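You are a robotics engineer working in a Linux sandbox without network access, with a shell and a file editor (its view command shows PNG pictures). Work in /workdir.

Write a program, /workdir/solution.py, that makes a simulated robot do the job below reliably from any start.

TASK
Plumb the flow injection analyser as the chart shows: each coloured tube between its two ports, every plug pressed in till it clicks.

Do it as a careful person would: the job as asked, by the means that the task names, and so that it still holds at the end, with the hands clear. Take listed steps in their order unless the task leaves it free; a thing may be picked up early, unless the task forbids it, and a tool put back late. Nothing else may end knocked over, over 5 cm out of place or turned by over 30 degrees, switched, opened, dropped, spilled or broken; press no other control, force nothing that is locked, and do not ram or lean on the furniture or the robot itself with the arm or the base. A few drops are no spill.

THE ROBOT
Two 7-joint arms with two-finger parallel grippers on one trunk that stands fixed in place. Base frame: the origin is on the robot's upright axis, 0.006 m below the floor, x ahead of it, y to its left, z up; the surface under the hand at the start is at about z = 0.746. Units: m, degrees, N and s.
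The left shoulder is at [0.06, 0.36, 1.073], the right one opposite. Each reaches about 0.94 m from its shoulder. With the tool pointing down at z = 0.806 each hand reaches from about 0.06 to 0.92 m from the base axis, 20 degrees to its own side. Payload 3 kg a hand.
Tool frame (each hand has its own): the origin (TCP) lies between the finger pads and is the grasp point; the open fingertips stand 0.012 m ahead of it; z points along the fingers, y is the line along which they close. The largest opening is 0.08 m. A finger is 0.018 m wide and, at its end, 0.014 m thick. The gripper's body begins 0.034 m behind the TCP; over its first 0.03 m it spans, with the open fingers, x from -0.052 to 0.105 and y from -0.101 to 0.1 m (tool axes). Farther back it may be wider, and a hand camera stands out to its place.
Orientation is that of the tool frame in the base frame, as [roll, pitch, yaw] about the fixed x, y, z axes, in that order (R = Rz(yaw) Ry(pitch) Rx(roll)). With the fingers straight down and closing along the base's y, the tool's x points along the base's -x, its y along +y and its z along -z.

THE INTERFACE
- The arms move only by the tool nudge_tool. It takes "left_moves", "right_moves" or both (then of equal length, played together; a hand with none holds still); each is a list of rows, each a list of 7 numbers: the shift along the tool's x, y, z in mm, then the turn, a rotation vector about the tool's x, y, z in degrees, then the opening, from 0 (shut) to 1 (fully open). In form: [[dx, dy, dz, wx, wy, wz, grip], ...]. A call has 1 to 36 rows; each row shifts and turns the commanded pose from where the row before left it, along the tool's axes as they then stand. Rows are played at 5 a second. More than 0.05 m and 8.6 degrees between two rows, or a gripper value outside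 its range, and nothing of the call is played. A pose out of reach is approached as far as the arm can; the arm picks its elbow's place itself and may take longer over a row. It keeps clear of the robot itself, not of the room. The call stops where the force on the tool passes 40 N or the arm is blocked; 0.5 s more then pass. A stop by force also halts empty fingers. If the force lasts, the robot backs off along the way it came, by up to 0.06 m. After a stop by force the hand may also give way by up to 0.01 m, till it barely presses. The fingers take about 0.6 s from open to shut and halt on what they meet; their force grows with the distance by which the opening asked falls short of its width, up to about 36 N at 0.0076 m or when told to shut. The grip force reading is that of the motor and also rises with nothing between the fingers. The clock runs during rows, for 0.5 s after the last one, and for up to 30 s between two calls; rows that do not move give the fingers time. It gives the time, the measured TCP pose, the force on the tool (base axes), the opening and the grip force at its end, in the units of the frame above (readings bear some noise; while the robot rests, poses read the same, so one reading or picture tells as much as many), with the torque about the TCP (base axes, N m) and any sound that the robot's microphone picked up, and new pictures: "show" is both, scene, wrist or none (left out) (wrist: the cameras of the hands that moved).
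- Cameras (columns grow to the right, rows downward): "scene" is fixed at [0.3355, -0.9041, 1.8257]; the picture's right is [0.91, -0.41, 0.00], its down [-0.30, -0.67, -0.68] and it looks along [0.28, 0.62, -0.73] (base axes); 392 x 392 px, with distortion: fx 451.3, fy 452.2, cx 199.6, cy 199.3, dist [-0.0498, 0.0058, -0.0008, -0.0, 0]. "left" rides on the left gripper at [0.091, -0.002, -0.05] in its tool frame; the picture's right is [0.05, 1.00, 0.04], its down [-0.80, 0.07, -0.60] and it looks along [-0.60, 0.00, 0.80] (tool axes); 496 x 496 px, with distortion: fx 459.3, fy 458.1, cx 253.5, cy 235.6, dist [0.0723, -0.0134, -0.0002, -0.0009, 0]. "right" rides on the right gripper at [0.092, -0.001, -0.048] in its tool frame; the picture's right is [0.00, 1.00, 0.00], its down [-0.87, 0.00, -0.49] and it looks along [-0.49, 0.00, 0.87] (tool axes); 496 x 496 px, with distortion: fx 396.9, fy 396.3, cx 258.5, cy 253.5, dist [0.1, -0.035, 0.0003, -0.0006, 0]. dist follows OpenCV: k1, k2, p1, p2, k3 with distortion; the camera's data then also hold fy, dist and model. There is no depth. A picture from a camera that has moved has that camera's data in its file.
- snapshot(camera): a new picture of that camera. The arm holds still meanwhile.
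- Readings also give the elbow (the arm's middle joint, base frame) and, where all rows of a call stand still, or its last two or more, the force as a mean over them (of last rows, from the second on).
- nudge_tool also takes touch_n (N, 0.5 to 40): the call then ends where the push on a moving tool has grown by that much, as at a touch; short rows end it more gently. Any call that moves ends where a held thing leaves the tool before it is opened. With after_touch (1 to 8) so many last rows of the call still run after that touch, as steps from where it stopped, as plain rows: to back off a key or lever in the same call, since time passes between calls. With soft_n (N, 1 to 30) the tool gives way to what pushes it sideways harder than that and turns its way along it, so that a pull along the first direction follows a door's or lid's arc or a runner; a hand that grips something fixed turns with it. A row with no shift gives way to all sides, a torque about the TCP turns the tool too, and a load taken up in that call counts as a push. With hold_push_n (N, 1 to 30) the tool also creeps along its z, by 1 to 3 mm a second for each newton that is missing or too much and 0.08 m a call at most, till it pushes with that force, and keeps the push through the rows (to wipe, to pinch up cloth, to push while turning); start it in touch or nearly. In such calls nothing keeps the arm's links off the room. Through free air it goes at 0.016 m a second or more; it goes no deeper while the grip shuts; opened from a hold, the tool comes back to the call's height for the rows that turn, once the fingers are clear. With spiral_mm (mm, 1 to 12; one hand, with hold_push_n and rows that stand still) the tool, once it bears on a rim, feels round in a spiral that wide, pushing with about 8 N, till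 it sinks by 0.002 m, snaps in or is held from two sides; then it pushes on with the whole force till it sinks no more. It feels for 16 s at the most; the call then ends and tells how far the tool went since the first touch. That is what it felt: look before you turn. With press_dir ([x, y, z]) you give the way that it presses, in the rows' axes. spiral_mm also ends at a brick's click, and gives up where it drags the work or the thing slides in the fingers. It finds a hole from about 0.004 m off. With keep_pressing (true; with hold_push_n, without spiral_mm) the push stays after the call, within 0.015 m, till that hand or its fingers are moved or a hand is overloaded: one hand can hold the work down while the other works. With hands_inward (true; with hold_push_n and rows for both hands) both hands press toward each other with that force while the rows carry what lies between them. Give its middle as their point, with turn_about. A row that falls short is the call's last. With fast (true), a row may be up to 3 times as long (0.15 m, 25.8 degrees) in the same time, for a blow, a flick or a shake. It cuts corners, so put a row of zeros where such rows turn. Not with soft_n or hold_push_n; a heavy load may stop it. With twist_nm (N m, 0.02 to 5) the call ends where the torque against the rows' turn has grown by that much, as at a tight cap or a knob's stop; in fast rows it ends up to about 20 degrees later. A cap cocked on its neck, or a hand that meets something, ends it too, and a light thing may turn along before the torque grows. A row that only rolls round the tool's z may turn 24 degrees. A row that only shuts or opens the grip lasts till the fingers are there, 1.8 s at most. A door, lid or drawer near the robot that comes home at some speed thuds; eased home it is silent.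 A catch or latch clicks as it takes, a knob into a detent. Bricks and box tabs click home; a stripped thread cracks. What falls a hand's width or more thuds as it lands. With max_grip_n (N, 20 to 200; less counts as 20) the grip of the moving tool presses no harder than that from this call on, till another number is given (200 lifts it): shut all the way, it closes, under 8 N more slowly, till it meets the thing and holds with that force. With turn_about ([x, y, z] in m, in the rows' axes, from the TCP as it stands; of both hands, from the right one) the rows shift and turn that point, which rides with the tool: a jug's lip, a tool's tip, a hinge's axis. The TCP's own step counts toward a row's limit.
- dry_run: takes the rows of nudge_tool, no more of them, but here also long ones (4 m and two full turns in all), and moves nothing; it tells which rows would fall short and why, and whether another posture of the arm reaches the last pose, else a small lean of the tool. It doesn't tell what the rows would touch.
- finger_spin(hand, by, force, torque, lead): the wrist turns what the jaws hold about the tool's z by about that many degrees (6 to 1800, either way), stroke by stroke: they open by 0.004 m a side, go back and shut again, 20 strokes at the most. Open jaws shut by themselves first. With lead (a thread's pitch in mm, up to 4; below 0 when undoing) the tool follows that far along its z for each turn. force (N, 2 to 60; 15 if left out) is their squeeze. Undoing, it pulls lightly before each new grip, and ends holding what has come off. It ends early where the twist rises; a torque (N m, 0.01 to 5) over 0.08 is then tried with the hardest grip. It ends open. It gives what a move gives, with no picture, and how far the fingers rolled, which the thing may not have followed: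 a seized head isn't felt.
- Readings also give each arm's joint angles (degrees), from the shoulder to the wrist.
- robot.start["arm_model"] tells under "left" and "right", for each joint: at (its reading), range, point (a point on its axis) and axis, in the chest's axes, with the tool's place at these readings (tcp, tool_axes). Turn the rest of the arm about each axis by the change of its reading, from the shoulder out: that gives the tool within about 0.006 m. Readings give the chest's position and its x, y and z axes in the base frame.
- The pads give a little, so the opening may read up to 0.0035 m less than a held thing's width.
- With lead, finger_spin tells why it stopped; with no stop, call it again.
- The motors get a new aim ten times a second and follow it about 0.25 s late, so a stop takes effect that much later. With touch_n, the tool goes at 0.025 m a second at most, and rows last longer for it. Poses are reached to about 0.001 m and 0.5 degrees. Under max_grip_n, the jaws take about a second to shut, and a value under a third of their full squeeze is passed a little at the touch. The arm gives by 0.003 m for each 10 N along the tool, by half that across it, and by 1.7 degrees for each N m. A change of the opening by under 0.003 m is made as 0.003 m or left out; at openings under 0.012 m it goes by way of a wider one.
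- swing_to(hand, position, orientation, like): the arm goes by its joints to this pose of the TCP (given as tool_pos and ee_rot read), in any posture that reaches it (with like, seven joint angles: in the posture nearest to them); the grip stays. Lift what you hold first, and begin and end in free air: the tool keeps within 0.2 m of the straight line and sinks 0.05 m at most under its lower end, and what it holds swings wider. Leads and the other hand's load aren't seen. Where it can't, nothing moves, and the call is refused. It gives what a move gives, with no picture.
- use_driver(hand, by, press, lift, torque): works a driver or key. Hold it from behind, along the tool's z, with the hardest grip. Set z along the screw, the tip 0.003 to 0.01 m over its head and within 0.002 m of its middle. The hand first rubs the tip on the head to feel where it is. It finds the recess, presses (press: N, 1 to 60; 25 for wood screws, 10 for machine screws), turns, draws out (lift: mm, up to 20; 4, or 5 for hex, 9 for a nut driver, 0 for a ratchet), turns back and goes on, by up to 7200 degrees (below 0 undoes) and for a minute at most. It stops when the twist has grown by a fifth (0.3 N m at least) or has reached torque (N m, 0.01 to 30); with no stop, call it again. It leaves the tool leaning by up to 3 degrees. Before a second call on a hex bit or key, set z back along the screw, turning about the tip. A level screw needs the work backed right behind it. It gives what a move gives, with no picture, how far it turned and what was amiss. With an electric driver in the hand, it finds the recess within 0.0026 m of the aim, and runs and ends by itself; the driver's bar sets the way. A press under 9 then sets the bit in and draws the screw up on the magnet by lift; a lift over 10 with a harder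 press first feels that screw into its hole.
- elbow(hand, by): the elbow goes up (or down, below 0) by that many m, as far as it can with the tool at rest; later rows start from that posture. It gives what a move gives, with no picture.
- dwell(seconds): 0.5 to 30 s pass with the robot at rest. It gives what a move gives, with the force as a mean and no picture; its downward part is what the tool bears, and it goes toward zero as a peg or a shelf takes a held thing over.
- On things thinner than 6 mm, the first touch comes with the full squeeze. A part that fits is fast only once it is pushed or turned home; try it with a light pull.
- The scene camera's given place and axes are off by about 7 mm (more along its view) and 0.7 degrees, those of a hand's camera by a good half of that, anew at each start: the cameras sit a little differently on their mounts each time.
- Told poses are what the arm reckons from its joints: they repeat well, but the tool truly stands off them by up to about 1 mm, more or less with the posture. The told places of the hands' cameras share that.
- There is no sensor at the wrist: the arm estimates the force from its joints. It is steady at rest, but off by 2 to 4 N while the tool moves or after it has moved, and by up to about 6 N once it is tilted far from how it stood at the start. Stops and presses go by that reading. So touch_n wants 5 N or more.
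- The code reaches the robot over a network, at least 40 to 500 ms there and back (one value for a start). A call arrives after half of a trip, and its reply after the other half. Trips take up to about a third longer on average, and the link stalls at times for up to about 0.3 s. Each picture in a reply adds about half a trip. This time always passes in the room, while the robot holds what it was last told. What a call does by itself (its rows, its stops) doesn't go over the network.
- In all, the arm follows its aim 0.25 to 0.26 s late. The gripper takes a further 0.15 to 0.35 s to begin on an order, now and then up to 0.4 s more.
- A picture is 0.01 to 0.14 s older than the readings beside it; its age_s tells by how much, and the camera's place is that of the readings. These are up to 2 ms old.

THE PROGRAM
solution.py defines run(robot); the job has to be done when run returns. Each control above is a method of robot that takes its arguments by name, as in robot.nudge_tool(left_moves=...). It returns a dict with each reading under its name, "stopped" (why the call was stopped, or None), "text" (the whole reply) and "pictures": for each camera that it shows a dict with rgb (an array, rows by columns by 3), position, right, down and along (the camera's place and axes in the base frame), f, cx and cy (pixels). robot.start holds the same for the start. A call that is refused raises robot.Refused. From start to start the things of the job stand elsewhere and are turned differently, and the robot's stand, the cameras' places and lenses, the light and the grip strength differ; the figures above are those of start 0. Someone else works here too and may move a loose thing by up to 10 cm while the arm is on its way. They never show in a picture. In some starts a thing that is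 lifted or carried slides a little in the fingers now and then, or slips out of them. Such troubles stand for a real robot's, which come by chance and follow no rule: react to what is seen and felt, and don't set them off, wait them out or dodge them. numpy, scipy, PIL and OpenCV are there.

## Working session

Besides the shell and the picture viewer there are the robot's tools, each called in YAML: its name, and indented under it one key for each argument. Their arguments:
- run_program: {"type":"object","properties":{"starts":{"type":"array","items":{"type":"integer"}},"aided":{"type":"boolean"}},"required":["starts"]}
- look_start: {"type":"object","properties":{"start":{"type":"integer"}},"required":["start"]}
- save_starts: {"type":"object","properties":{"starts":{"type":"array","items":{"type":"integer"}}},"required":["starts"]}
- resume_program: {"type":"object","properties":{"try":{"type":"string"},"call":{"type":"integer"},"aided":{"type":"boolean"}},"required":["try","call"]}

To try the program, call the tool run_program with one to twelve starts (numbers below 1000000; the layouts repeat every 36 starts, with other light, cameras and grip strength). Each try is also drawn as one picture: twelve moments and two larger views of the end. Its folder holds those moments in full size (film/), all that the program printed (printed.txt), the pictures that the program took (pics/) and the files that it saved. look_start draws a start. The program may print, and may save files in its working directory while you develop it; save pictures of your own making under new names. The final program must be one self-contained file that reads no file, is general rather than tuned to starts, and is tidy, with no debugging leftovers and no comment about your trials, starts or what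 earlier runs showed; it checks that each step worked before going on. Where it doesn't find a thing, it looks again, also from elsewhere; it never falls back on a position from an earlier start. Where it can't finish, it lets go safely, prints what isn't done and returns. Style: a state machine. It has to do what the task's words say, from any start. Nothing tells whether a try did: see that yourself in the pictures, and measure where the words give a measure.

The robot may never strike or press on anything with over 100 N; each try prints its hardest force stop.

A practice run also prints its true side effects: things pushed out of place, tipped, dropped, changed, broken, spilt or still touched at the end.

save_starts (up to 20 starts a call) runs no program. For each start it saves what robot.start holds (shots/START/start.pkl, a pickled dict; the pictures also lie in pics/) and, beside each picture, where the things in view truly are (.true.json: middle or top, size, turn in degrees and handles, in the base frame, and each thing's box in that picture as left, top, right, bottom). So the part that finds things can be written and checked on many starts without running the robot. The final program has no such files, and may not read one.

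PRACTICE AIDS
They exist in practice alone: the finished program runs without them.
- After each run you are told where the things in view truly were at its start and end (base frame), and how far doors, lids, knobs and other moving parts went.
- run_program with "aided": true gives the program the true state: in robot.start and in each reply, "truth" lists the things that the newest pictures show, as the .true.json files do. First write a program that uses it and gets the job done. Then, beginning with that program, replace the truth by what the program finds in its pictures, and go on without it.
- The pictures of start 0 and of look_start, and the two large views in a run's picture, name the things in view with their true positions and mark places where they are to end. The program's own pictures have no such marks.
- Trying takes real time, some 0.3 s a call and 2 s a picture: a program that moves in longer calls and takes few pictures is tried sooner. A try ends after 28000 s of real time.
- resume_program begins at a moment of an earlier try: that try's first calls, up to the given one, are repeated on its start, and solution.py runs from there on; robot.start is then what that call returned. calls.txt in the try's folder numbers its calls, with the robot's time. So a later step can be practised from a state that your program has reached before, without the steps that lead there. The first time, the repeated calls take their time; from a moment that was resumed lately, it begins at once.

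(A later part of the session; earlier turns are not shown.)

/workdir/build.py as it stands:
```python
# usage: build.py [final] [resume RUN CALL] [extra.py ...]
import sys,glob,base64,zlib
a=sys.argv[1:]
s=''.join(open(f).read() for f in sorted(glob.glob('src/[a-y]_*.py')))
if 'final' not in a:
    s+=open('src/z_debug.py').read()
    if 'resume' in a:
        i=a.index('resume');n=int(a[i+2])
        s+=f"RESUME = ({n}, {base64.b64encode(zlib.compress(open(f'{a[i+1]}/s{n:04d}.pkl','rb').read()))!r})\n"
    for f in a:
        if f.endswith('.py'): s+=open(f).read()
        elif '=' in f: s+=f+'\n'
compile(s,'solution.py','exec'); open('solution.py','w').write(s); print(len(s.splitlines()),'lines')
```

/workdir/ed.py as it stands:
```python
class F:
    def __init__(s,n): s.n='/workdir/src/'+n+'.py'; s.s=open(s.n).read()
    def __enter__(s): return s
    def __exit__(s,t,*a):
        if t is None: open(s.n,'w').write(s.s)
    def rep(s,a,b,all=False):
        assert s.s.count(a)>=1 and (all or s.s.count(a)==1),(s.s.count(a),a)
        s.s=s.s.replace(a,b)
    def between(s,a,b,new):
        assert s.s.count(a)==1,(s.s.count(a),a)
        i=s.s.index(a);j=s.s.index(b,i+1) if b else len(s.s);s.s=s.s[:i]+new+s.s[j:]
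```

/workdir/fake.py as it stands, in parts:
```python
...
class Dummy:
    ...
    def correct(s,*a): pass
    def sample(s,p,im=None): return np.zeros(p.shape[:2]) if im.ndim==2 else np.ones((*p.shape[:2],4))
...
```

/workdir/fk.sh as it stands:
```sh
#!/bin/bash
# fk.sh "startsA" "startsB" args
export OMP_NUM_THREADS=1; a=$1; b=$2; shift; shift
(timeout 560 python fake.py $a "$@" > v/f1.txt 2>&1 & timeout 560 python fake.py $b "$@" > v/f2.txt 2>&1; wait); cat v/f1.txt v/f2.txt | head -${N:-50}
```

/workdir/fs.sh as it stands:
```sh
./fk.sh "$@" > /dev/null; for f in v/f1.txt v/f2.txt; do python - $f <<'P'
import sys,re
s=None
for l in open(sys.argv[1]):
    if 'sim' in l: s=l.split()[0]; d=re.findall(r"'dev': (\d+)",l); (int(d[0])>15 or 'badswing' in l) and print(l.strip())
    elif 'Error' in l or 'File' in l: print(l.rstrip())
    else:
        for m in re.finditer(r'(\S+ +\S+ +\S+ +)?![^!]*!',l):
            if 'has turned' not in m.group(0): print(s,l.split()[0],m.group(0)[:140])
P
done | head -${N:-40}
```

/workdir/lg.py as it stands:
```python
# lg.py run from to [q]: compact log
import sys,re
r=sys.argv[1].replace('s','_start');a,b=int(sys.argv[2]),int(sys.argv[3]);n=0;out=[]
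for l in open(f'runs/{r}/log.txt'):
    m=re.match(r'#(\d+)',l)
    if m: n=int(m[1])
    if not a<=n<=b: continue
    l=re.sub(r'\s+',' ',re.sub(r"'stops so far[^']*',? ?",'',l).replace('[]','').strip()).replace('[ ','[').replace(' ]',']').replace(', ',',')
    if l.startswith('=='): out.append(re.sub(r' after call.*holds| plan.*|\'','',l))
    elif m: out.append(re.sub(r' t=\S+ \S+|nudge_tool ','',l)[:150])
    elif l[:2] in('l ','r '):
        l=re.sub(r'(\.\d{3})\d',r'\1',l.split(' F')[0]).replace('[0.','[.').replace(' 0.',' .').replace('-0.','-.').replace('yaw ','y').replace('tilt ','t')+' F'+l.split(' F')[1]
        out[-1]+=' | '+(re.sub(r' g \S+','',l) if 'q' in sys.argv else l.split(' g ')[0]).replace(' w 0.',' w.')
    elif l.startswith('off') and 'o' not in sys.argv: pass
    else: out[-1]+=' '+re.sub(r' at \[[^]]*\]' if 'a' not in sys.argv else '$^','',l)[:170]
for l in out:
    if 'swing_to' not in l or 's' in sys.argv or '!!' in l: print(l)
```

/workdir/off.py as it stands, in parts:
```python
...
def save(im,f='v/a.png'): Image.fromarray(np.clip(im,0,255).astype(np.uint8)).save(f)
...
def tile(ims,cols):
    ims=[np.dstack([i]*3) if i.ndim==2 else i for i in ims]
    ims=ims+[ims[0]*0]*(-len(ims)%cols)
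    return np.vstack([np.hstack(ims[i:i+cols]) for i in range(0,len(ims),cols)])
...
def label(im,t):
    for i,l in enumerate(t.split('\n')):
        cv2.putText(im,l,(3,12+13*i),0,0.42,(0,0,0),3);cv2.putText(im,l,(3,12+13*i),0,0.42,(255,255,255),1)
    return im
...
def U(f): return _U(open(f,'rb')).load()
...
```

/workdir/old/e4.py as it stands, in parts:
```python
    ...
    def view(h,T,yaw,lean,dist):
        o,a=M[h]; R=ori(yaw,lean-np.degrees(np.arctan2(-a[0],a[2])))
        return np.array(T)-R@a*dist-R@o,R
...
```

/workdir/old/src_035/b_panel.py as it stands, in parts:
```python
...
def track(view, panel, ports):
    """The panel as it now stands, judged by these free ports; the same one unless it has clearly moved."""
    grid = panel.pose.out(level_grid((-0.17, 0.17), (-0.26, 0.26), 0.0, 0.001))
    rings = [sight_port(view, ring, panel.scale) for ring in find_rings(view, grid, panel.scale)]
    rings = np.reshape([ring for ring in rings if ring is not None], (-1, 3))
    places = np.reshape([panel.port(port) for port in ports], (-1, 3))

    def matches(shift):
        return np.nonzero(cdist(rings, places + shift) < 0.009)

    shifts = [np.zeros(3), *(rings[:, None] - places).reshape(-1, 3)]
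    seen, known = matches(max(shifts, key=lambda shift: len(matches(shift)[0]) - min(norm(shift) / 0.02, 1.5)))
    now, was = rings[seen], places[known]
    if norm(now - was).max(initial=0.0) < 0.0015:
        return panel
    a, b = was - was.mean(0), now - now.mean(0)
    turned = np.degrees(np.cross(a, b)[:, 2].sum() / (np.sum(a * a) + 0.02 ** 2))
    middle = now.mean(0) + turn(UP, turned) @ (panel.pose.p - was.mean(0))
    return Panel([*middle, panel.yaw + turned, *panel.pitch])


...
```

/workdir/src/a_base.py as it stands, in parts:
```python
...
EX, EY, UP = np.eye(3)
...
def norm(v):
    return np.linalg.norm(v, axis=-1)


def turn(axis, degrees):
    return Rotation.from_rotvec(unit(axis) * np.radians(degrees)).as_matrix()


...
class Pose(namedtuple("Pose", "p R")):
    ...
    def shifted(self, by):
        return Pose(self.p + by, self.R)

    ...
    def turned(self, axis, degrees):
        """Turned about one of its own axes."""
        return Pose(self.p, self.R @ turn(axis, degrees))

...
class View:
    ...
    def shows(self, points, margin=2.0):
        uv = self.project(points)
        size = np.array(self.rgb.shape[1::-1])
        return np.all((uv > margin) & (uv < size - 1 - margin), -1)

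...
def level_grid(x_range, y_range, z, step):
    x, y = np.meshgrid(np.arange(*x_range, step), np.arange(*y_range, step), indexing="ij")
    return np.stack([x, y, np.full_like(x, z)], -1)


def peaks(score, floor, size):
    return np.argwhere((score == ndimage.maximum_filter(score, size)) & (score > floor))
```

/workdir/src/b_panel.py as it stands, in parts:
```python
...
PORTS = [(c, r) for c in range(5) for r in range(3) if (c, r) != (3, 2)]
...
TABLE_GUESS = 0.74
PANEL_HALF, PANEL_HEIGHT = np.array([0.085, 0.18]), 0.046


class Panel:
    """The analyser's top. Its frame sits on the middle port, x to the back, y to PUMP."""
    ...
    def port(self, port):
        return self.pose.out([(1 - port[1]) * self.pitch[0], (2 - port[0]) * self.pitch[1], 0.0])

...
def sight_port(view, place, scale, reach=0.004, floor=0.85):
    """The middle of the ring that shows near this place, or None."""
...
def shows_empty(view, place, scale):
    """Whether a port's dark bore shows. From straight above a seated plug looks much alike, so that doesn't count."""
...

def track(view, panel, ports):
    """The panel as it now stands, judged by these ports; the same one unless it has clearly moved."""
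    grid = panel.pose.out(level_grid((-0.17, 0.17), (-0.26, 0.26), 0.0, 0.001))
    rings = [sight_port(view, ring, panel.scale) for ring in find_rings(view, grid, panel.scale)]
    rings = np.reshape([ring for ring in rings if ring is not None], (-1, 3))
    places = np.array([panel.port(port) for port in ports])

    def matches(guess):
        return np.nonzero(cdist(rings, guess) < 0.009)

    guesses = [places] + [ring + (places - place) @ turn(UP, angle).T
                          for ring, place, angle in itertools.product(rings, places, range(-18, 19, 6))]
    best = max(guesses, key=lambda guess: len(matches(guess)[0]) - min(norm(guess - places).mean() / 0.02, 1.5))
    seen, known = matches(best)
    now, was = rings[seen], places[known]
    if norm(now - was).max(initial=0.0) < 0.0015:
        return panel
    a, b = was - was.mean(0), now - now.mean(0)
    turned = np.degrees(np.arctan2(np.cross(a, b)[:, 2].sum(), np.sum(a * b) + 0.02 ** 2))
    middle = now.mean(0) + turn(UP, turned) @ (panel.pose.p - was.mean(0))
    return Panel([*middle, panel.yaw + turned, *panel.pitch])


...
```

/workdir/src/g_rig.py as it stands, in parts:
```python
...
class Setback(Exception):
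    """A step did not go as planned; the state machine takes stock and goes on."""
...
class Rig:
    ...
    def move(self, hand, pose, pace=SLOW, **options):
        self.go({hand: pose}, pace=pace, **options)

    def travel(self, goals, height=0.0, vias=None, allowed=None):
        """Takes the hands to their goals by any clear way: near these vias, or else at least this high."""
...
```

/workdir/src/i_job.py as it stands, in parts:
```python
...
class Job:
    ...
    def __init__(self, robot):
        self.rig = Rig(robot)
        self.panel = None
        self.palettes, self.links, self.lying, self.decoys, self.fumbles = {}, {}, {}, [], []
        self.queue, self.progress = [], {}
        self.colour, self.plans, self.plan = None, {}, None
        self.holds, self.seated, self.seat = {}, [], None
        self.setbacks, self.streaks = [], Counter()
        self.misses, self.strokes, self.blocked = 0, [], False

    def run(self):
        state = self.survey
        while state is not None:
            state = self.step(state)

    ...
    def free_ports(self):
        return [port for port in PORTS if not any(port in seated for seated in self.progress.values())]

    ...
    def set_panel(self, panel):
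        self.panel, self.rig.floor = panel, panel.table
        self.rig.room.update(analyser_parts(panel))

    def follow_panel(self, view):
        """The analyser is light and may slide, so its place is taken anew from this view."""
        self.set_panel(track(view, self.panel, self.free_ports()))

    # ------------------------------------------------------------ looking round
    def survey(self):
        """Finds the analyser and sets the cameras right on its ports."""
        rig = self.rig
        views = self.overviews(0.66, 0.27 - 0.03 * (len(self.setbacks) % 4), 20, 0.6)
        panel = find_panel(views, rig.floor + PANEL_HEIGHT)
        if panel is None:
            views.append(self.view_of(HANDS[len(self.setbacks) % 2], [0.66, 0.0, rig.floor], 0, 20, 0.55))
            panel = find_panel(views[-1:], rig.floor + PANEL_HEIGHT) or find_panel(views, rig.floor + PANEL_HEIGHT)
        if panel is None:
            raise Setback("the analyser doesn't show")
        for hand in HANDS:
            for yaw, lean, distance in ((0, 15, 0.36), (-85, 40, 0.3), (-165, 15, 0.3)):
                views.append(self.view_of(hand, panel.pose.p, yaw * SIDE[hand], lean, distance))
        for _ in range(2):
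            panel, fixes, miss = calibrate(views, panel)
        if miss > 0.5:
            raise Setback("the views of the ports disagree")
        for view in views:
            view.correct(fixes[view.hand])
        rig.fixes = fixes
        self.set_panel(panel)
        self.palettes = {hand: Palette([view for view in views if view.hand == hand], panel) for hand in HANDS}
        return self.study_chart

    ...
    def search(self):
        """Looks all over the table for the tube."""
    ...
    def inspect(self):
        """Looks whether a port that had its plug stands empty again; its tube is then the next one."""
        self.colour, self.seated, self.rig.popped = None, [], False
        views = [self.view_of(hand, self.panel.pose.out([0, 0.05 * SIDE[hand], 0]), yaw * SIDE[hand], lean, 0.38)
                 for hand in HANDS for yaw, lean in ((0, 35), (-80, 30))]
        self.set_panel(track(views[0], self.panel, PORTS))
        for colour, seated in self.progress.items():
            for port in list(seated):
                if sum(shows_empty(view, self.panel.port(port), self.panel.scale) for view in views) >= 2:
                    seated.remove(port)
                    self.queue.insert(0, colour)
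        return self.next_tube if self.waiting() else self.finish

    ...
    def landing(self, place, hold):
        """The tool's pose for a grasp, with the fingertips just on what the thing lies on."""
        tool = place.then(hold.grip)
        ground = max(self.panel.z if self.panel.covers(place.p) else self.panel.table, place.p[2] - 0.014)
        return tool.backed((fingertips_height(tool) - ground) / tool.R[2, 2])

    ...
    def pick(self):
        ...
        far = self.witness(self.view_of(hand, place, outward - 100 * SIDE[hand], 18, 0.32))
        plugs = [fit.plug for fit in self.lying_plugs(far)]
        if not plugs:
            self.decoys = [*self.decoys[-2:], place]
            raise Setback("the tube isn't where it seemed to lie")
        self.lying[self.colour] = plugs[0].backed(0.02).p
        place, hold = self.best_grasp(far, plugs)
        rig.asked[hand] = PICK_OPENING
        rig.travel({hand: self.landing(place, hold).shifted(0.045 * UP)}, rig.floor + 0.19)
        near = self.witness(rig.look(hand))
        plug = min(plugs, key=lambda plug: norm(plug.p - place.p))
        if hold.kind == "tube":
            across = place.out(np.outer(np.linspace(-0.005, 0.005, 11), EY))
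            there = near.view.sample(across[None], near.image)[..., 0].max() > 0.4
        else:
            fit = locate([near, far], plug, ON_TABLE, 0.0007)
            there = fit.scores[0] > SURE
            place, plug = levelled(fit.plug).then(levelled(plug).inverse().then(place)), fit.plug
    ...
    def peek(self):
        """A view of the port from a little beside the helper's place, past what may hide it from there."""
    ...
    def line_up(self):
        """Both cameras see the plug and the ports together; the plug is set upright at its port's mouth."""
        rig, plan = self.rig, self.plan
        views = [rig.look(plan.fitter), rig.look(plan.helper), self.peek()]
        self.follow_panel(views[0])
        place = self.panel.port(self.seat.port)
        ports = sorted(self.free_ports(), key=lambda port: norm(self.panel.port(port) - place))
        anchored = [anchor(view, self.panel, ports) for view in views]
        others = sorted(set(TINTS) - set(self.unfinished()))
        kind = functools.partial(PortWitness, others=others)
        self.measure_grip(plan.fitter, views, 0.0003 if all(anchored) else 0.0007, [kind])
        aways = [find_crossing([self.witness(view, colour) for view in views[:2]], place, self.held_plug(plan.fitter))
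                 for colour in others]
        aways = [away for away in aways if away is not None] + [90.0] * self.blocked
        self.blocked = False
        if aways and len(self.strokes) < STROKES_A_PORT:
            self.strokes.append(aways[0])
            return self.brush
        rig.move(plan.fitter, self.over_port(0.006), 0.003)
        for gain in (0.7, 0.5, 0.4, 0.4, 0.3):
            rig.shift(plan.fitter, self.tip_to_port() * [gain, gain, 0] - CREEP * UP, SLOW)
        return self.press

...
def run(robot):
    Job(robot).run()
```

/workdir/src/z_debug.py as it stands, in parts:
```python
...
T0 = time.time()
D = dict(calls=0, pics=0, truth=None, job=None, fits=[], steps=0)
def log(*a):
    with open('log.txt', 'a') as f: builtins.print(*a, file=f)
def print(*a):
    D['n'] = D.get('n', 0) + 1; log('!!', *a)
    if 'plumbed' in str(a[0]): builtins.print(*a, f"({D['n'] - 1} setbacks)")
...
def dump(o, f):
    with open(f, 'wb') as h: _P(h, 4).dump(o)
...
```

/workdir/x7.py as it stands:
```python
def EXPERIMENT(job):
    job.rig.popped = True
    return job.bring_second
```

View /workdir/runs/036_start47/film.png

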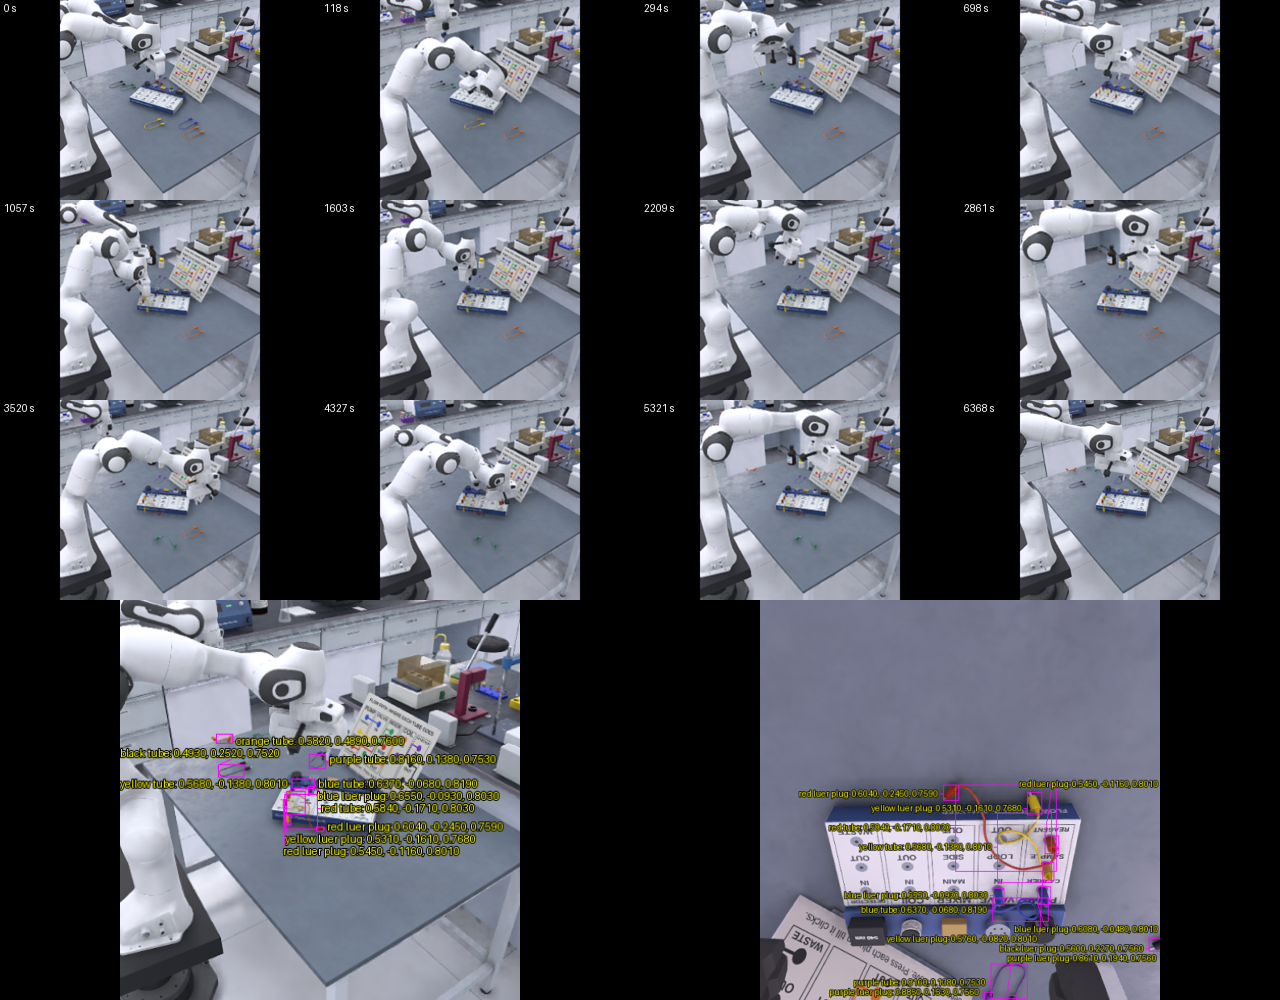

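```bash
cd /workdir && python - <<'E'
exec(open('off.py').read())
ims=[]
for r,ns in (('035_start47',(527,530,541)),('036_start47',None)):
    if ns is None:
        V=sorted(int(f[-8:-4]) for f in glob.glob(f'runs/{r}/v[0-9]*.pkl'));ns=[n for n in V if 956<n<972][:3]
    for n in ns:
        v=U(f'runs/{r}/v{n:04d}.pkl');ims.append(label(v.rgb.copy(),f'{r} {n}'))
        print(r,n,[(t['name'][:8],t['centre'],t.get('yaw')) for t in v.truth or [] if 'plug' in t['name'] and t['name'][:3] in('blu','yel','red','gre') or 'anal' in t['name']])
save(tile(ims,3))
E
python lg.py 036s47 1084 1093
```

```text
035_start47 527 [('blue lue', [0.658, -0.03, 0.801], 48.0), ('blue lue', [0.623, 0.025, 0.801], -155.0), ('yellow l', [0.584, 0.0, 0.801], 43.0), ('yellow l', [0.619, -0.054, 0.801], 34.0), ('red luer', [0.653, -0.109, 0.801], 26.0), ('red luer', [0.545, -0.024, 0.801], 136.0), ('green lu', [0.692, -0.084, 0.802], 145.0), ('green lu', [0.58, -0.078, 0.815], 87.0)]
035_start47 530 [('blue lue', [0.658, -0.03, 0.801], 48.0), ('blue lue', [0.623, 0.025, 0.801], -155.0), ('yellow l', [0.584, 0.0, 0.801], 43.0), ('yellow l', [0.619, -0.054, 0.801], 34.0), ('red luer', [0.653, -0.109, 0.801], 26.0), ('red luer', [0.545, -0.024, 0.801], 136.0), ('green lu', [0.692, -0.084, 0.802], 145.0), ('green lu', [0.58, -0.078, 0.815], 87.0)]
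035_start47 541 [('blue lue', [0.659, -0.092, 0.801], 64.0), ('blue lue', [0.61, -0.049, 0.801], -138.0), ('yellow l', [0.579, -0.085, 0.801], 59.0), ('yellow l', [0.55, -0.175, 0.766], 169.0), ('red luer', [0.676, -0.17, 0.801], 42.0), ('red luer', [0.549, -0.119, 0.801], 152.0), ('green lu', [0.707, -0.135, 0.802], 162.0), ('green lu', [0.579, -0.079, 0.906], 72.0)]
036_start47 960 [('blue lue', [0.659, -0.092, 0.801], 62.0), ('blue lue', [0.61, -0.049, 0.801], -137.0), ('yellow l', [0.58, -0.085, 0.801], 60.0), ('yellow l', [0.549, -0.175, 0.767], 163.0), ('red luer', [0.676, -0.17, 0.801], 39.0), ('red luer', [0.549, -0.119, 0.801], 150.0), ('green lu', [0.707, -0.135, 0.802], 164.0), ('green lu', [0.614, -0.078, 0.799], 153.0)]
036_start47 962 [('blue lue', [0.659, -0.092, 0.801], 62.0), ('blue lue', [0.61, -0.049, 0.801], -137.0), ('yellow l', [0.58, -0.085, 0.801], 60.0), ('yellow l', [0.549, -0.175, 0.767], 163.0), ('red luer', [0.676, -0.17, 0.801], 39.0), ('red luer', [0.549, -0.119, 0.801], 150.0), ('green lu', [0.707, -0.135, 0.802], 164.0), ('green lu', [0.614, -0.078, 0.799], 153.0)]
036_start47 967 [('blue lue', [0.659, -0.092, 0.801], 62.0), ('blue lue', [0.61, -0.049, 0.801], -137.0), ('yellow l', [0.58, -0.085, 0.801], 60.0), ('yellow l', [0.549, -0.175, 0.767], 163.0), ('red luer', [0.676, -0.17, 0.801], 39.0), ('red luer', [0.549, -0.119, 0.801], 150.0), ('green lu', [0.707, -0.135, 0.802], 164.0), ('green lu', [0.614, -0.078, 0.799], 153.0)]
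#1084 1 | l [.499 .359 1.120] y-40 t.2 F[0.7,0.5,1.3] w.0798
== green pick {}
#1085 5 | l [.5 .359 1.120] y-40 t.2 F[0.7,0.4,1.3] w.0798 | r [.600 -.058 .950] y171 t15.1 F[-0.7,-2.1,-0.4] w.08
#1086 12 | l [.499 .359 1.120] y-40 t.2 F[0.5,0.5,1.5] w.0798 | r [.660 -.074 .987] y102 t13.9 F[-0.6,-2.8,0.9] w.08
#1087 look right fit41 lying v[1087] 0.74 [0.45] d=[0. 0. 0.] lean=[0. 0.] tilt 90.1 TRUE err [-11.6 5.5 -42.2] tilt 90
#1088 11 | r [.617 -.056 .940] y47 t.3 F[0.0,-2.5,2.3] w.0253
#1089 7 ['stopped in row 7 (right hand): the force on the tool passed its limit at 98 N (the readings are from after the stop); the commanded pose is  | r [.617 -.054 .825] y48 t.6 F[-3.7,-5.1,5.9] w.0255 !! green,pick: stopped in row 7 (right hand): the force on the tool passed its limit at 98 N (the readings are from after the stop); the commanded pose is now the measure
== green take_stock {}
#1090 dwell 0 {'seconds': 1.0}
#1091 1 | r [.617 -.054 .825] y48 t.5 F[-0.4,-4.0,3.6] w.0302
#1092 8 | r [.617 -.055 .905] y48 t.5 F[0.3,-2.7,-0.2] w.0302
#1093 1 | l [.499 .359 1.120] y-40 t.2 F[-0.9,-0.6,1.1] w.0798
== green pick {}
```

View /workdir/v/a.png

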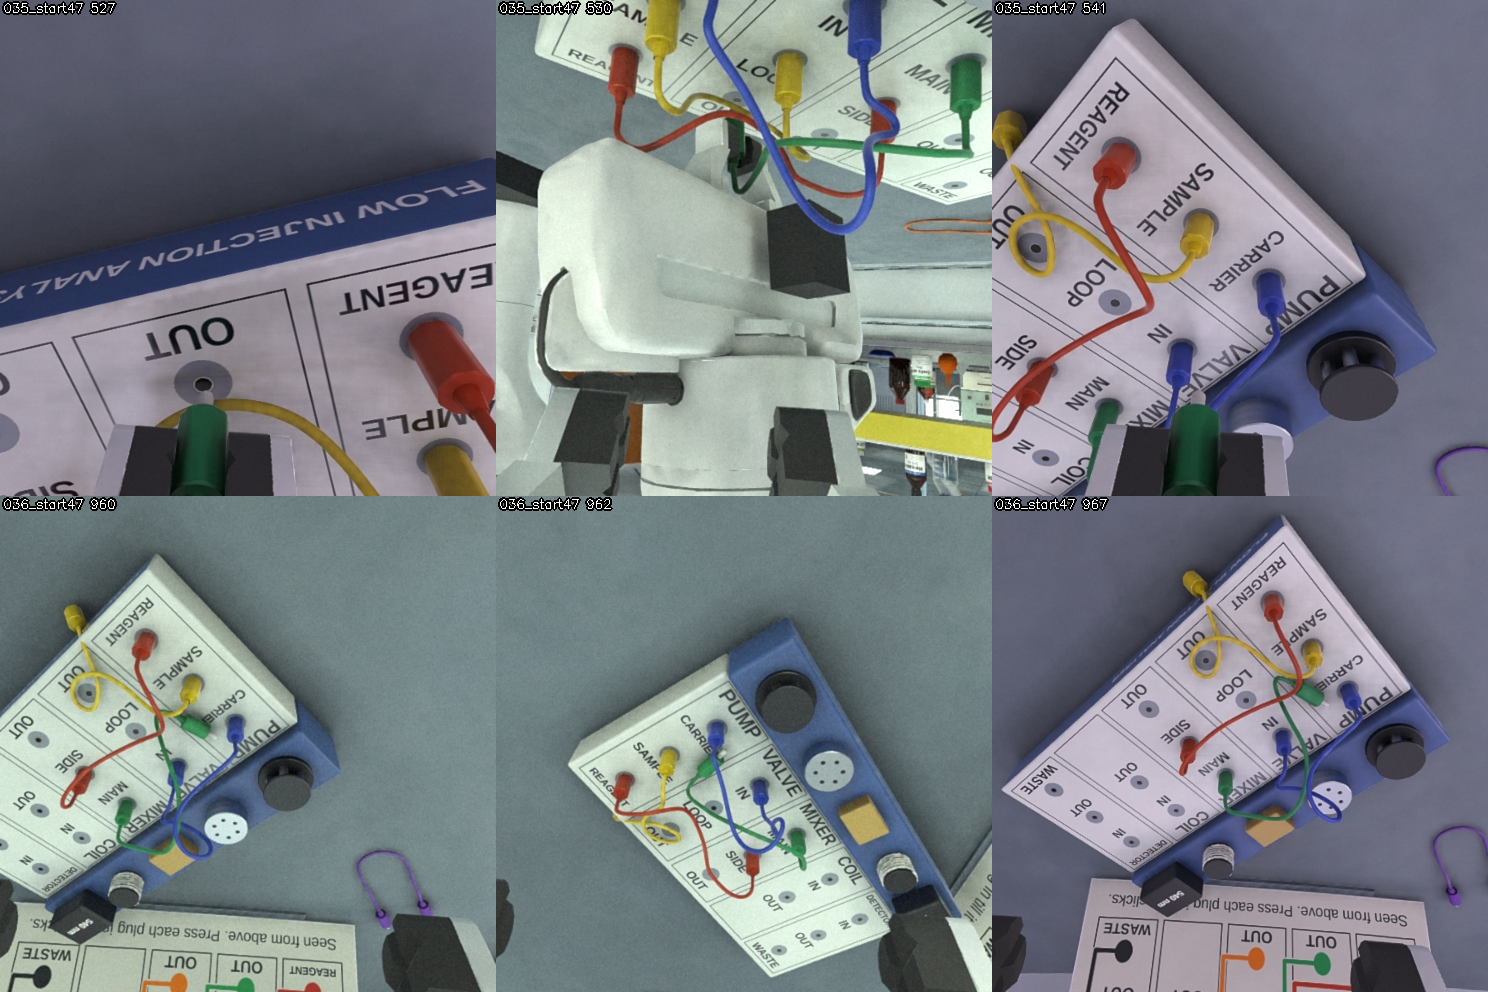

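```bash
cd /workdir && cat > t_por.py <<'E'
exec(open('off.py').read())
from multiprocessing import Pool
cv2.setNumThreads(1)
STEP=0.002
def print_on(view, pose, half):
    grid = pose.out(level_grid((-half[0], half[0]), (-half[1], half[1]), 0.0, STEP / 2))
    light = np.log(view.sample(grid).max(-1) + 10)
    marks = np.clip(cv2.GaussianBlur(light, (0, 0), 1.5) - cv2.GaussianBlur(light, (0, 0), 5), -0.12, 0.12)
    return (marks * view.shows(grid))[::2, ::2]
def refind(view,panel,portrait):
    half=PANEL_HALF*panel.scale-0.006;out=[]
    for angle in range(-44,45,2):
        pose=panel.pose.turned(UP,angle)
        seen=print_on(view,pose,half+0.13)
        score=cv2.matchTemplate(seen,portrait,cv2.TM_CCORR)
        for i,j in peaks(score,0.4*score.max(),9):
            out.append((score[i,j]/np.sum(portrait**2),score[i,j]/score.std(),Panel([*pose.out([i*STEP-0.13,j*STEP-0.13,0]),panel.yaw+angle,*panel.pitch])))
    return sorted(out,key=lambda x:-x[0])
err=lambda x,y:max(norm(x.port(q)-y.port(q)) for q in PORTS)*1000
def one(run):
    out=[];rng=np.random.default_rng(1)
    V=sorted(int(f[-8:-4]) for f in glob.glob(run+'/v[0-9]*.pkl'))
    S=sorted(glob.glob(run+'/s[0-9]*.pkl'));st,name=U(S[1]);assert name=='study_chart';n=int(S[1][-8:-4])
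    v=U(f'{run}/v{[x for x in V if x<=n][-6]:04d}.pkl');v.correct(st['rig'].fixes[v.hand]);p=st['panel']
    por=print_on(v,p.pose,PANEL_HALF*p.scale-0.006)
    for f in S:
        st,name=U(f);n=int(f[-8:-4])
        if name not in('bring_first','bring_second','inspect'): continue
        if '035_start47' in run and n>1100: break
        k=min(x for x in V if x>n);v=U(f'{run}/v{k:04d}.pkl');p=st['panel']
        q=Panel([*(p.pose.p+[*rng.uniform(-.03,.03,2),0]),p.yaw+rng.uniform(-8,8),*p.pitch])
        t=time.time();r=refind(v,q,por);t=time.time()-t
        second=next((x[0] for x in r if err(x[2],r[0][2])>35),0)
        out.append((run[5:],k,name,round(float(r[0][0]),3),round(float(r[0][1]),1),round(float(second/r[0][0]),2),round(float(err(r[0][2],p)),1),round(r[0][2].yaw-p.yaw,1),round(t,1)))
    return out,por
if __name__=='__main__':
    res=Pool(2).map(one,sorted(glob.glob('runs/034_*')+glob.glob('runs/035_*')))
    rows=sum((r[0] for r in res),[])
    save(tile([cv2.resize(128+r[1]*1000,(340,160)) for r in res],4))
    pickle.dump(rows,open('/tmp/por.pkl','wb'))
    for r in rows:
        if r[6]>8 or r[5]>.8: print(r)
    for nm in('bring_first','bring_second','inspect'):
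        R=np.array([r[3:] for r in rows if r[2]==nm]);print(nm,len(R));print(np.percentile(R,[0,10,50,90,100],axis=0))
E
time timeout 570 python t_por.py
```

```text
multiprocessing.pool.RemoteTraceback: 
"""
Traceback (most recent call last):
  File "/workdir/t_por.py", line 34, in one
    out.append((run[5:],k,name,round(float(r[0][0]),3),round(float(r[0][1]),1),round(float(second/r[0][0]),2),round(float(err(r[0][2],p)),1),round(r[0][2].yaw-p.yaw,1),round(t,1)))
                                           ~^^^
IndexError: list index out of range
"""

The above exception was the direct cause of the following exception:

Traceback (most recent call last):
  File "/workdir/t_por.py", line 37, in <module>
    res=Pool(2).map(one,sorted(glob.glob('runs/034_*')+glob.glob('runs/035_*')))
IndexError: list index out of range

real	5m7.298s
user	7m13.586s
sys	2m15.090s
```

```bash
cd /workdir && python - <<'E'
s=open('t_por.py').read()
a=s.index('def refind');b=s.index('err=lambda')
s=s[:a]+'''def refind(view,panel,portrait):
    half=PANEL_HALF*panel.scale-0.006;out=[]
    R=0.3;seen=print_on(view,panel.pose,(R,R))
    for angle in range(-44,45,2):
        pose=panel.pose.turned(UP,angle)
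        T=turn(UP,angle)[:2,:2]
        turned=ndimage.affine_transform(seen,T,(R-T@(half+0.12))/STEP,tuple((2*(half+0.12)/STEP).astype(int)),order=1)
        score=cv2.matchTemplate(turned,portrait,cv2.TM_CCORR)
        for i,j in peaks(score,0.7*score.max(),9)[:20]:
            out.append((score[i,j]/np.sum(portrait**2),score[i,j]/score.std(),Panel([*pose.out([i*STEP-0.12,j*STEP-0.12,0]),panel.yaw+angle,*panel.pitch])))
    return sorted(out,key=lambda x:-x[0])
'''+s[b:]
s=s.replace("t=time.time()-t\n","t=time.time()-t\n        if not r: continue\n")
s=s.replace("k=min(x for x in V if x>n);","k=min(x for x in V if x>n)\n        if any(n<int(g[-8:-4])<k for g in S): continue\n        ")
open('t_por.py','w').write(s)
E
export OMP_NUM_THREADS=1 OPENBLAS_NUM_THREADS=1; time timeout 400 python t_por.py
```

```text
('035_start47', 541, 'bring_second', 0.421, 10.4, 0.41, 93.9, 16.7, 0.2)
('035_start47', 739, 'bring_first', 0.139, 4.7, 0.9, 171.7, 31.5, 0.2)
('035_start47', 762, 'bring_first', 0.14, 4.3, 0.96, 123.6, 32.0, 0.2)
('035_start47', 874, 'bring_first', 0.293, 7.6, 0.85, 168.8, 32.7, 0.2)
('035_start47', 908, 'bring_first', 0.298, 8.6, 0.76, 166.2, 31.3, 0.2)
('035_start47', 942, 'bring_first', 0.303, 8.6, 0.8, 166.1, 31.6, 0.2)
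('035_start47', 976, 'bring_first', 0.266, 7.0, 0.82, 165.6, 31.4, 0.2)
('035_start47', 1010, 'bring_first', 0.302, 7.9, 0.77, 167.9, 32.0, 0.2)
('035_start47', 1044, 'bring_first', 0.25, 7.8, 0.78, 165.0, 30.9, 0.2)
('035_start47', 1078, 'bring_first', 0.26, 7.2, 0.8, 169.5, 32.8, 0.2)
('035_start88', 786, 'bring_first', 0.124, 6.5, 0.86, 1.4, -0.0, 0.2)
bring_first 120
[[  0.124    4.3      0.24     0.1     -1.1      0.2   ]
 [  0.293    7.99     0.34     1.19    -0.7      0.2   ]
 [  0.4895  10.3      0.435    2.4      0.3      0.2   ]
 [  0.6071  12.41     0.75     4.5      0.9      0.2   ]
 [  0.732   14.7      0.96   171.7     32.8      0.3   ]]
bring_second 115
[[ 0.182   7.      0.26    0.6    -1.3     0.2   ]
 [ 0.304   8.78    0.33    1.3    -0.5     0.2   ]
 [ 0.445  11.      0.42    2.3     0.4     0.2   ]
 [ 0.5578 12.3     0.61    3.8     0.8     0.2   ]
 [ 0.651  13.6     0.77   93.9    16.7     0.2   ]]
inspect 15
[[ 0.55    9.6     0.26    1.5    -0.6     0.2   ]
 [ 0.5594  9.76    0.274   1.84   -0.6     0.2   ]
 [ 0.6    10.3     0.28    2.4    -0.6     0.2   ]
 [ 0.652  11.3     0.348   2.8    -0.12    0.2   ]
 [ 0.72   12.8     0.38    4.1     0.9     0.2   ]]
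real	0m27.425s
user	0m47.652s
sys	0m4.162s
```

```bash
cd /workdir && cp old/src_035/b_panel.py src/b_panel.py && cat > /tmp/e.py <<'E'
from ed import F
with F('b_panel') as f:
    f.rep('''PANEL_HALF, PANEL_HEIGHT = np.array([0.085, 0.18]), 0.046
''','''PANEL_HALF, PANEL_HEIGHT = np.array([0.085, 0.18]), 0.046
PRINT_HALF, PRINT_STEP = PANEL_HALF - 0.0065, 0.002  # the lettered part of the top, and the grid that it is kept on
''')
    f.rep('''def track(view, panel, ports):
    """The panel as it now stands, judged by these free ports; the same one unless it has clearly moved."""
''','''def printing(view, pose, half):
    """The letters, lines and rings that this view shows on a level rectangle."""
    grid = pose.out(level_grid((-half[0], half[0]), (-half[1], half[1]), 0.0, PRINT_STEP / 2))
    light = np.log(view.sample(grid).max(-1) + 10)
    marks = cv2.GaussianBlur(light, (0, 0), 1.5) - cv2.GaussianBlur(light, (0, 0), 5)
    return (np.clip(marks, -0.12, 0.12) * view.shows(grid))[::2, ::2]


def recognise(view, panel, known):
    """The panel roughly as it now stands, judged by its known printing; the same one unless it has moved far."""
    field, reach = 0.3, 0.12
    seen, half = printing(view, panel.pose, (field, field)), PRINT_HALF * panel.scale + reach
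    best, best_score = panel, 0.2 * np.sum(known ** 2)
    for angle in range(-44, 45, 2):
        spin, shape = turn(UP, angle)[:2, :2], tuple((2 * half / PRINT_STEP).astype(int))
        turned = ndimage.affine_transform(seen, spin, (field - spin @ half) / PRINT_STEP, shape, order=1)
        _, score, _, (j, i) = cv2.minMaxLoc(cv2.matchTemplate(turned, known, cv2.TM_CCORR))
        if score > best_score:
            middle = panel.pose.turned(UP, angle).out([i * PRINT_STEP - reach, j * PRINT_STEP - reach, 0.0])
            best, best_score = Panel([*middle, panel.yaw + angle, *panel.pitch]), score
    return best if max(norm(best.port(port) - panel.port(port)) for port in PORTS) > 0.012 else panel


def track(view, panel, ports):
    """The panel after a small slide, judged by these free ports; the same one unless it has clearly moved."""
''')
    f.rep('''    shifts = [np.zeros(3), *(rings[:, None] - places).reshape(-1, 3)]
    seen, known = matches(max(shifts, key=lambda shift: len(matches(shift)[0]) - min(norm(shift) / 0.02, 1.5)))
''','''    shifts = [np.zeros(3)] + [ring - place for ring in rings for place in places if norm(ring - place) < 0.02]
    seen, known = matches(max(shifts, key=lambda shift: len(matches(shift)[0]) - norm(shift) / 0.02))
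''')
with F('i_job') as f:
    f.rep('''        self.panel = None
''','''        self.panel = self.printing = None
''')
    f.rep('''        self.set_panel(track(view, self.panel, self.free_ports()))
''','''        self.set_panel(track(view, recognise(view, self.panel, self.printing), self.free_ports()))
''')
    f.rep('''        self.set_panel(track(views[0], self.panel, PORTS))
''','''        self.follow_panel(views[0])
''')
    f.rep('''self.peek()]
        self.follow_panel(views[0])
''','''self.peek()]
        self.set_panel(track(views[0], self.panel, self.free_ports()))
''')
    f.rep('''        self.set_panel(panel)
        self.palettes =''','''        self.set_panel(panel)
        self.printing = printing(views[overhead], panel.pose, PRINT_HALF * panel.scale)
        self.palettes =''')
    f.rep('''            raise Setback("the analyser doesn't show")
''','''            raise Setback("the analyser doesn't show")
        overhead = len(views)
''')
    f.rep('''        rig.travel({hand: self.landing(place, hold).shifted(0.045 * UP)}, rig.floor + 0.19)
''','''        above = self.landing(place, hold).shifted(0.045 * UP)
        rig.travel({hand: above.shifted(0.05 * UP)}, rig.floor + 0.19)
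        rig.move(hand, above, touch_n=12)
''')
E
PYTHONPATH=. python /tmp/e.py; grep -n "printing\|overhead" src/i_job.py; cat > t_por2.py <<'E'
exec(open('off.py').read())
from multiprocessing import Pool
cv2.setNumThreads(1)
ns={};exec(open('old/src_035/a_base.py').read()+open('old/src_035/b_panel.py').read(),ns)
err=lambda x,y:float(max(norm(x.port(q)-y.port(q)) for q in PORTS)*1000)
def one(run):
    out=[];rng=np.random.default_rng(1)
    V=sorted(int(f[-8:-4]) for f in glob.glob(run+'/v[0-9]*.pkl'))
    S=sorted(glob.glob(run+'/s[0-9]*.pkl'))
    if len(S)<3: return []
    st,name=U(S[1]);n=int(S[1][-8:-4])
    if name!='study_chart': return []
    v=U(f'{run}/v{[x for x in V if x<=n][-6]:04d}.pkl');v.correct(st['rig'].fixes[v.hand]);p=st['panel']
    por=printing(v,p.pose,PRINT_HALF*p.scale)
    for f in S:
        n=int(f[-8:-4]);k=min((x for x in V if x>n),default=None)
        if k is None or any(n<int(g[-8:-4])<k for g in S): continue
        st,name=U(f)
        if name not in('bring_first','bring_second','inspect','unplug','line_up'): continue
        if '035_start47' in run and n>541: break
        v=U(f'{run}/v{k:04d}.pkl');p=st['panel']
        ports=[q for q in PORTS if not any(q in s for s in st['progress'].values())]
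        a=ns['track'](v,p,ports);b=track(v,p if name=='line_up' else recognise(v,p,por),ports)
        e=0
        if name!='line_up':
            q=Panel([*(p.pose.p+[*rng.uniform(-.06,.06,2),0]),p.yaw+rng.uniform(-20,20),*p.pitch]);e=err(track(v,recognise(v,q,por),ports),a)
        out.append((run[5:],k,name,round(err(a,b),1),round(e,1)))
    return out
rows=sum(Pool(2).map(one,sorted(sum((glob.glob(f'runs/{r}_*') for r in sys.argv[1:]),[]))),[])
print(len(rows));[print(r) for r in rows if r[3]>.2]
for nm in('bring_first','bring_second','inspect','unplug'):
    R=[r[4] for r in rows if r[2]==nm];R and print(nm,len(R),np.percentile(R,[50,90,95,100]))
E
export OMP_NUM_THREADS=1 OPENBLAS_NUM_THREADS=1; time timeout 400 python t_por2.py 034 035 025 026 027 028
```

```text
26:        self.panel = self.printing = None
177:        self.set_panel(track(view, recognise(view, self.panel, self.printing), self.free_ports()))
191:        overhead = len(views)
203:        self.printing = printing(views[overhead], panel.pose, PRINT_HALF * panel.scale)
1052
('035_start47', 541, 'bring_second', 109.9, 109.1)
bring_first 241 [ 1.2  2.5  3.9 80.5]
bring_second 246 [  1.    3.4   3.9 109.1]
inspect 33 [1.8  2.78 3.2  4.  ]
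unplug 3 [1.4  2.36 2.48 2.6 ]
real	2m46.101s
user	4m13.205s
sys	0m36.711s
```

```bash
cd /workdir && ./fs.sh "0" "3" 2>&1 | tail; python - <<'E'
exec(open('off.py').read())
run='runs/035_start47'
V=sorted(int(f[-8:-4]) for f in glob.glob(run+'/v[0-9]*.pkl'));S=sorted(glob.glob(run+'/s[0-9]*.pkl'))
st,name=U(S[1]);n=int(S[1][-8:-4])
v=U(f'{run}/v{[x for x in V if x<=n][-6]:04d}.pkl');v.correct(st['rig'].fixes[v.hand]);p=st['panel']
por=printing(v,p.pose,PRINT_HALF*p.scale)
open('x7.py','w').write(f'''def EXPERIMENT(job):
    job.rig.popped = True
    job.printing = np.array({(por*1000).round().astype(int).tolist()}, np.float32) / 1000
    return job.bring_second
STOP = lambda job, n: D.get('n', 0) > 9 or time.time() - T0 > 2100 or job.colour == 'purple'
''')
E
python build.py resume runs/035_start47 538 x7.py
```

```text
  File "/workdir/fake.py", line 35, in sample
AttributeError: 'NoneType' object has no attribute 'ndim'
  File "/workdir/fake.py", line 111, in play
  File "/workdir/src/i_job.py", line 37, in run
  File "/workdir/fake.py", line 98, in step
  File "/workdir/src/i_job.py", line 43, in step
  File "/workdir/src/i_job.py", line 203, in survey
  File "/workdir/src/b_panel.py", line 99, in printing
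  File "/workdir/fake.py", line 35, in sample
AttributeError: 'NoneType' object has no attribute 'ndim'
2344 lines
```

resume_program:
  try: "035_start47"
  call: 540
  aided: true

```text
start 47: the program ran to its end; ended at 1310 s after 261 calls; force stops 0; side effects: none; picture: runs/037_start47/film.png
truly, at the start (base frame, m): blue tube middle [0.683, -0.412, 0.752]; blue luer plug middle [0.747, -0.381, 0.756], turned -84.0 degrees; blue luer plug middle [0.752, -0.429, 0.756], turned -84.0 degrees; yellow tube middle [0.503, -0.307, 0.752]; yellow luer plug middle [0.572, -0.288, 0.756], turned -94.0 degrees; yellow luer plug middle [0.568, -0.336, 0.756], turned -94.0 degrees; red tube middle [0.743, 0.096, 0.752]; red luer plug middle [0.803, 0.134, 0.756], turned -77.0 degrees; red luer plug middle [0.814, 0.088, 0.756], turned -77.0 degrees; green tube middle [0.546, 0.173, 0.752]; green luer plug middle [0.615, 0.191, 0.756], turned -95.0 degrees; green luer plug middle [0.611, 0.143, 0.756], turned -95.0 degrees; orange tube middle [0.66, -0.494, 0.752]; orange luer plug middle [0.727, -0.469, 0.756], turned -89.0 degrees; orange luer plug middle [0.728, -0.517, 0.756], turned -89.0 degrees; purple tube middle [0.815, 0.141, 0.752]
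truly, at the end (base frame, m): blue tube middle [0.645, -0.073, 0.855]; blue luer plug middle [0.659, -0.092, 0.801], turned 63.0 degrees; yellow tube middle [0.583, -0.14, 0.806]; yellow luer plug middle [0.58, -0.084, 0.801], turned 56.0 degrees; yellow luer plug middle [0.557, -0.182, 0.768], turned 179.0 degrees; red tube middle [0.612, -0.133, 0.836]; red luer plug middle [0.676, -0.169, 0.801], turned 40.0 degrees; red luer plug middle [0.549, -0.119, 0.801], turned 151.0 degrees; green tube middle [0.653, -0.119, 0.84]; green luer plug middle [0.707, -0.135, 0.802], turned 164.0 degrees; green luer plug middle [0.597, -0.161, 0.802], turned 73.0 degrees; orange tube middle [0.69, -0.168, 0.844]; orange luer plug middle [0.646, -0.204, 0.802], turned 45.0 degrees; orange luer plug middle [0.756, -0.178, 0.802], turned 173.0 degrees; purple luer plug middle [0.885, 0.153, 0.756], turned -58.0 degrees; black tube middle [0.493, 0.252, 0.752]
```

```bash
cd /workdir; cat > fl.py <<'E'
import re,sys
n=0;out=[]
for l in open('runs/'+sys.argv[1].replace('s','_start')+'/log.txt'):
    m=re.match(r'#(\d+)',l)
    if m: n=int(m[1])
    if l.startswith('=='): 
        p=l.split(); 
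        if p[2] not in('take_stock',): out.append(f"{p[1][:3]}:{p[2]}@{n}")
    elif l.startswith('!!'): out.append('\n  !'+l[3:100].strip()+'\n')
    elif 'TRACK' in l: out.append(l.strip())
    elif 'heard' in l: out.append('<'+re.search(r"heard: ([^']*)",l)[1]+f'@{n}>')
print(' '.join(out))
E
python fl.py 037s47
```

```text
gre:bring_second@0 gre:bring_second@541 TRACK moved [0.6 0.9 0. ] 0.27 gre:line_up@546 gre:brush@551 gre:line_up@556 gre:brush@561 gre:line_up@566 gre:press@577 gre:draw_back@586 
  !green, draw_back: the plug doesn't go in
 gre:bring_second@590 gre:line_up@594 gre:brush@599 gre:line_up@604 gre:brush@609 gre:line_up@614 gre:press@625 gre:draw_back@634 gre:line_up@636 gre:press@647 <snap@656> gre:release@657 gre:rise@660 gre:next_tube@661 gre:inspect@661 Non:next_tube@673 ora:pick@673 ora:catch@686 ora:change_hands@700 ora:hand_over@706 ora:catch@715 ora:bring_first@727 ora:line_up@733 ora:press@744 <snap@754> ora:release@755 ora:rise@758 ora:hand_over@759 ora:bring_second@768 ora:line_up@774 ora:press@785 <snap@794> ora:release@795 ora:rise@798 ora:next_tube@799
```

```bash
cd /workdir && python - <<'E'
exec(open('off.py').read())
r='runs/037_start47';st=U(r+'/s0673.pkl')[0];p=st['panel'];print(st['progress'],st['queue'][:4])
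V=[n for n in sorted(int(f[-8:-4]) for f in glob.glob(f'{r}/v[0-9]*.pkl')) if 661<n<=673];ims=[]
for n in V:
    v=U(f'{r}/v{n:04d}.pkl');ims.append(label(v.rgb.copy(),f'{n}'))
    print(n,[q for q in PORTS if shows_empty(v,p.port(q),p.scale)],[f for f in (.6,.7,.75,.8,.85,.88) if sight_port(v,p.port((1,1)),p.scale,.008,f) is not None])
save(tile(ims,2))
E
sed -n 25,45p fake.py
```

```text
{'blue': [(1, 0), (0, 0)], 'yellow': [(1, 1), (0, 1)], 'red': [(2, 1), (0, 2)], 'green': [(2, 0), (1, 2)], 'orange': []} ['purple', 'black', 'blue', 'yellow']
665 [(2, 2), (3, 0), (3, 1), (4, 0), (4, 1), (4, 2)] [0.6, 0.7]
667 [(3, 0), (3, 1), (4, 0), (4, 1), (4, 2)] [0.6, 0.7, 0.75, 0.8]
671 [(2, 2), (3, 0), (3, 1), (4, 0), (4, 1), (4, 2)] []
673 [(2, 2), (3, 0), (3, 1), (4, 0), (4, 1), (4, 2)] [0.6, 0.7]
                if norm(r[:3])>50 or norm(r[3:6])>8.6: raise s.Refused('row too long')
                P=s.P[h].then(Pose(r[:3]/1000,Rotation.from_rotvec(r[3:6],degrees=True).as_matrix()));q=s.ch[h].solve(P,s.q[h])
                if q is None: return s.reply()
                s.P[h],s.q[h],s.w[h]=P,q,max(r[6]*.08,.012)
        s.t+=.2*max(len(k.get(h+'_moves',[])) for h in HANDS)
        return s.reply('heard: snap' if G['state']=='press' and G['job'].tip_to_port()[2]>.007 else '')
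G={};rng=np.random.default_rng(int(ARG.get('seed',0)))
class Dummy:
    def __init__(s,hand=None): s.hand=hand;s.view=s;s.image=np.zeros((2,2,4));s.rgb=np.ones((2,2,3));s.likeness=lambda *a:np.zeros((2,2))
    def correct(s,*a): pass
    def sample(s,p,im=None): return np.zeros(p.shape[:2]) if im.ndim==2 else np.ones((*p.shape[:2],4))
def look(s,h): s.robot.t+=.6;s.robot.n['pic']+=1;return Dummy(h)
Rig.look=look
def Witness(v,p,c,k): d=Dummy(v.hand);d.colour=c;return d
AirWitness=Witness;Job.witness=lambda j,v,colour=None,kind=0:Witness(v,0,colour or j.colour,0);Palette=lambda *a:Dummy();find_panel=lambda *a:G['panel'];calibrate=lambda v,p:(p,{h:np.zeros(6) for h in HANDS},0)
read_chart=lambda *a:(LINKS,*G['chart']);track=lambda v,p,*a:p;anchor=lambda *a:True;shows_empty=lambda *a:False;sharpen=lambda w,p,s:p
find_standing=lambda v,*a:Body(Pose(np.zeros(3),np.eye(3)),G['bott']*(1 if v.hand=='left' else 9),edges=G['bott']*(1 if v.hand=='left' else 9))
find_lying=lambda w,*a:[Fit(p,1,[1]) for p in G['plugs'][w.colour]]
def trace_tube(w,p,l):
    o=max(G['plugs'][w.colour],key=lambda q:norm(q.p-p.p));t=np.linspace(0,1,400)[:,None];c=[p.backed(.017).p,p.backed(.135).p,o.backed(.135).p,o.backed(.017).p]
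    B=(1-t)**3*c[0]+3*t*(1-t)**2*c[1]+3*t*t*(1-t)*c[2]+t**3*c[3];d=np.diff(B,axis=0);sl=np.cumsum(norm(d))
```

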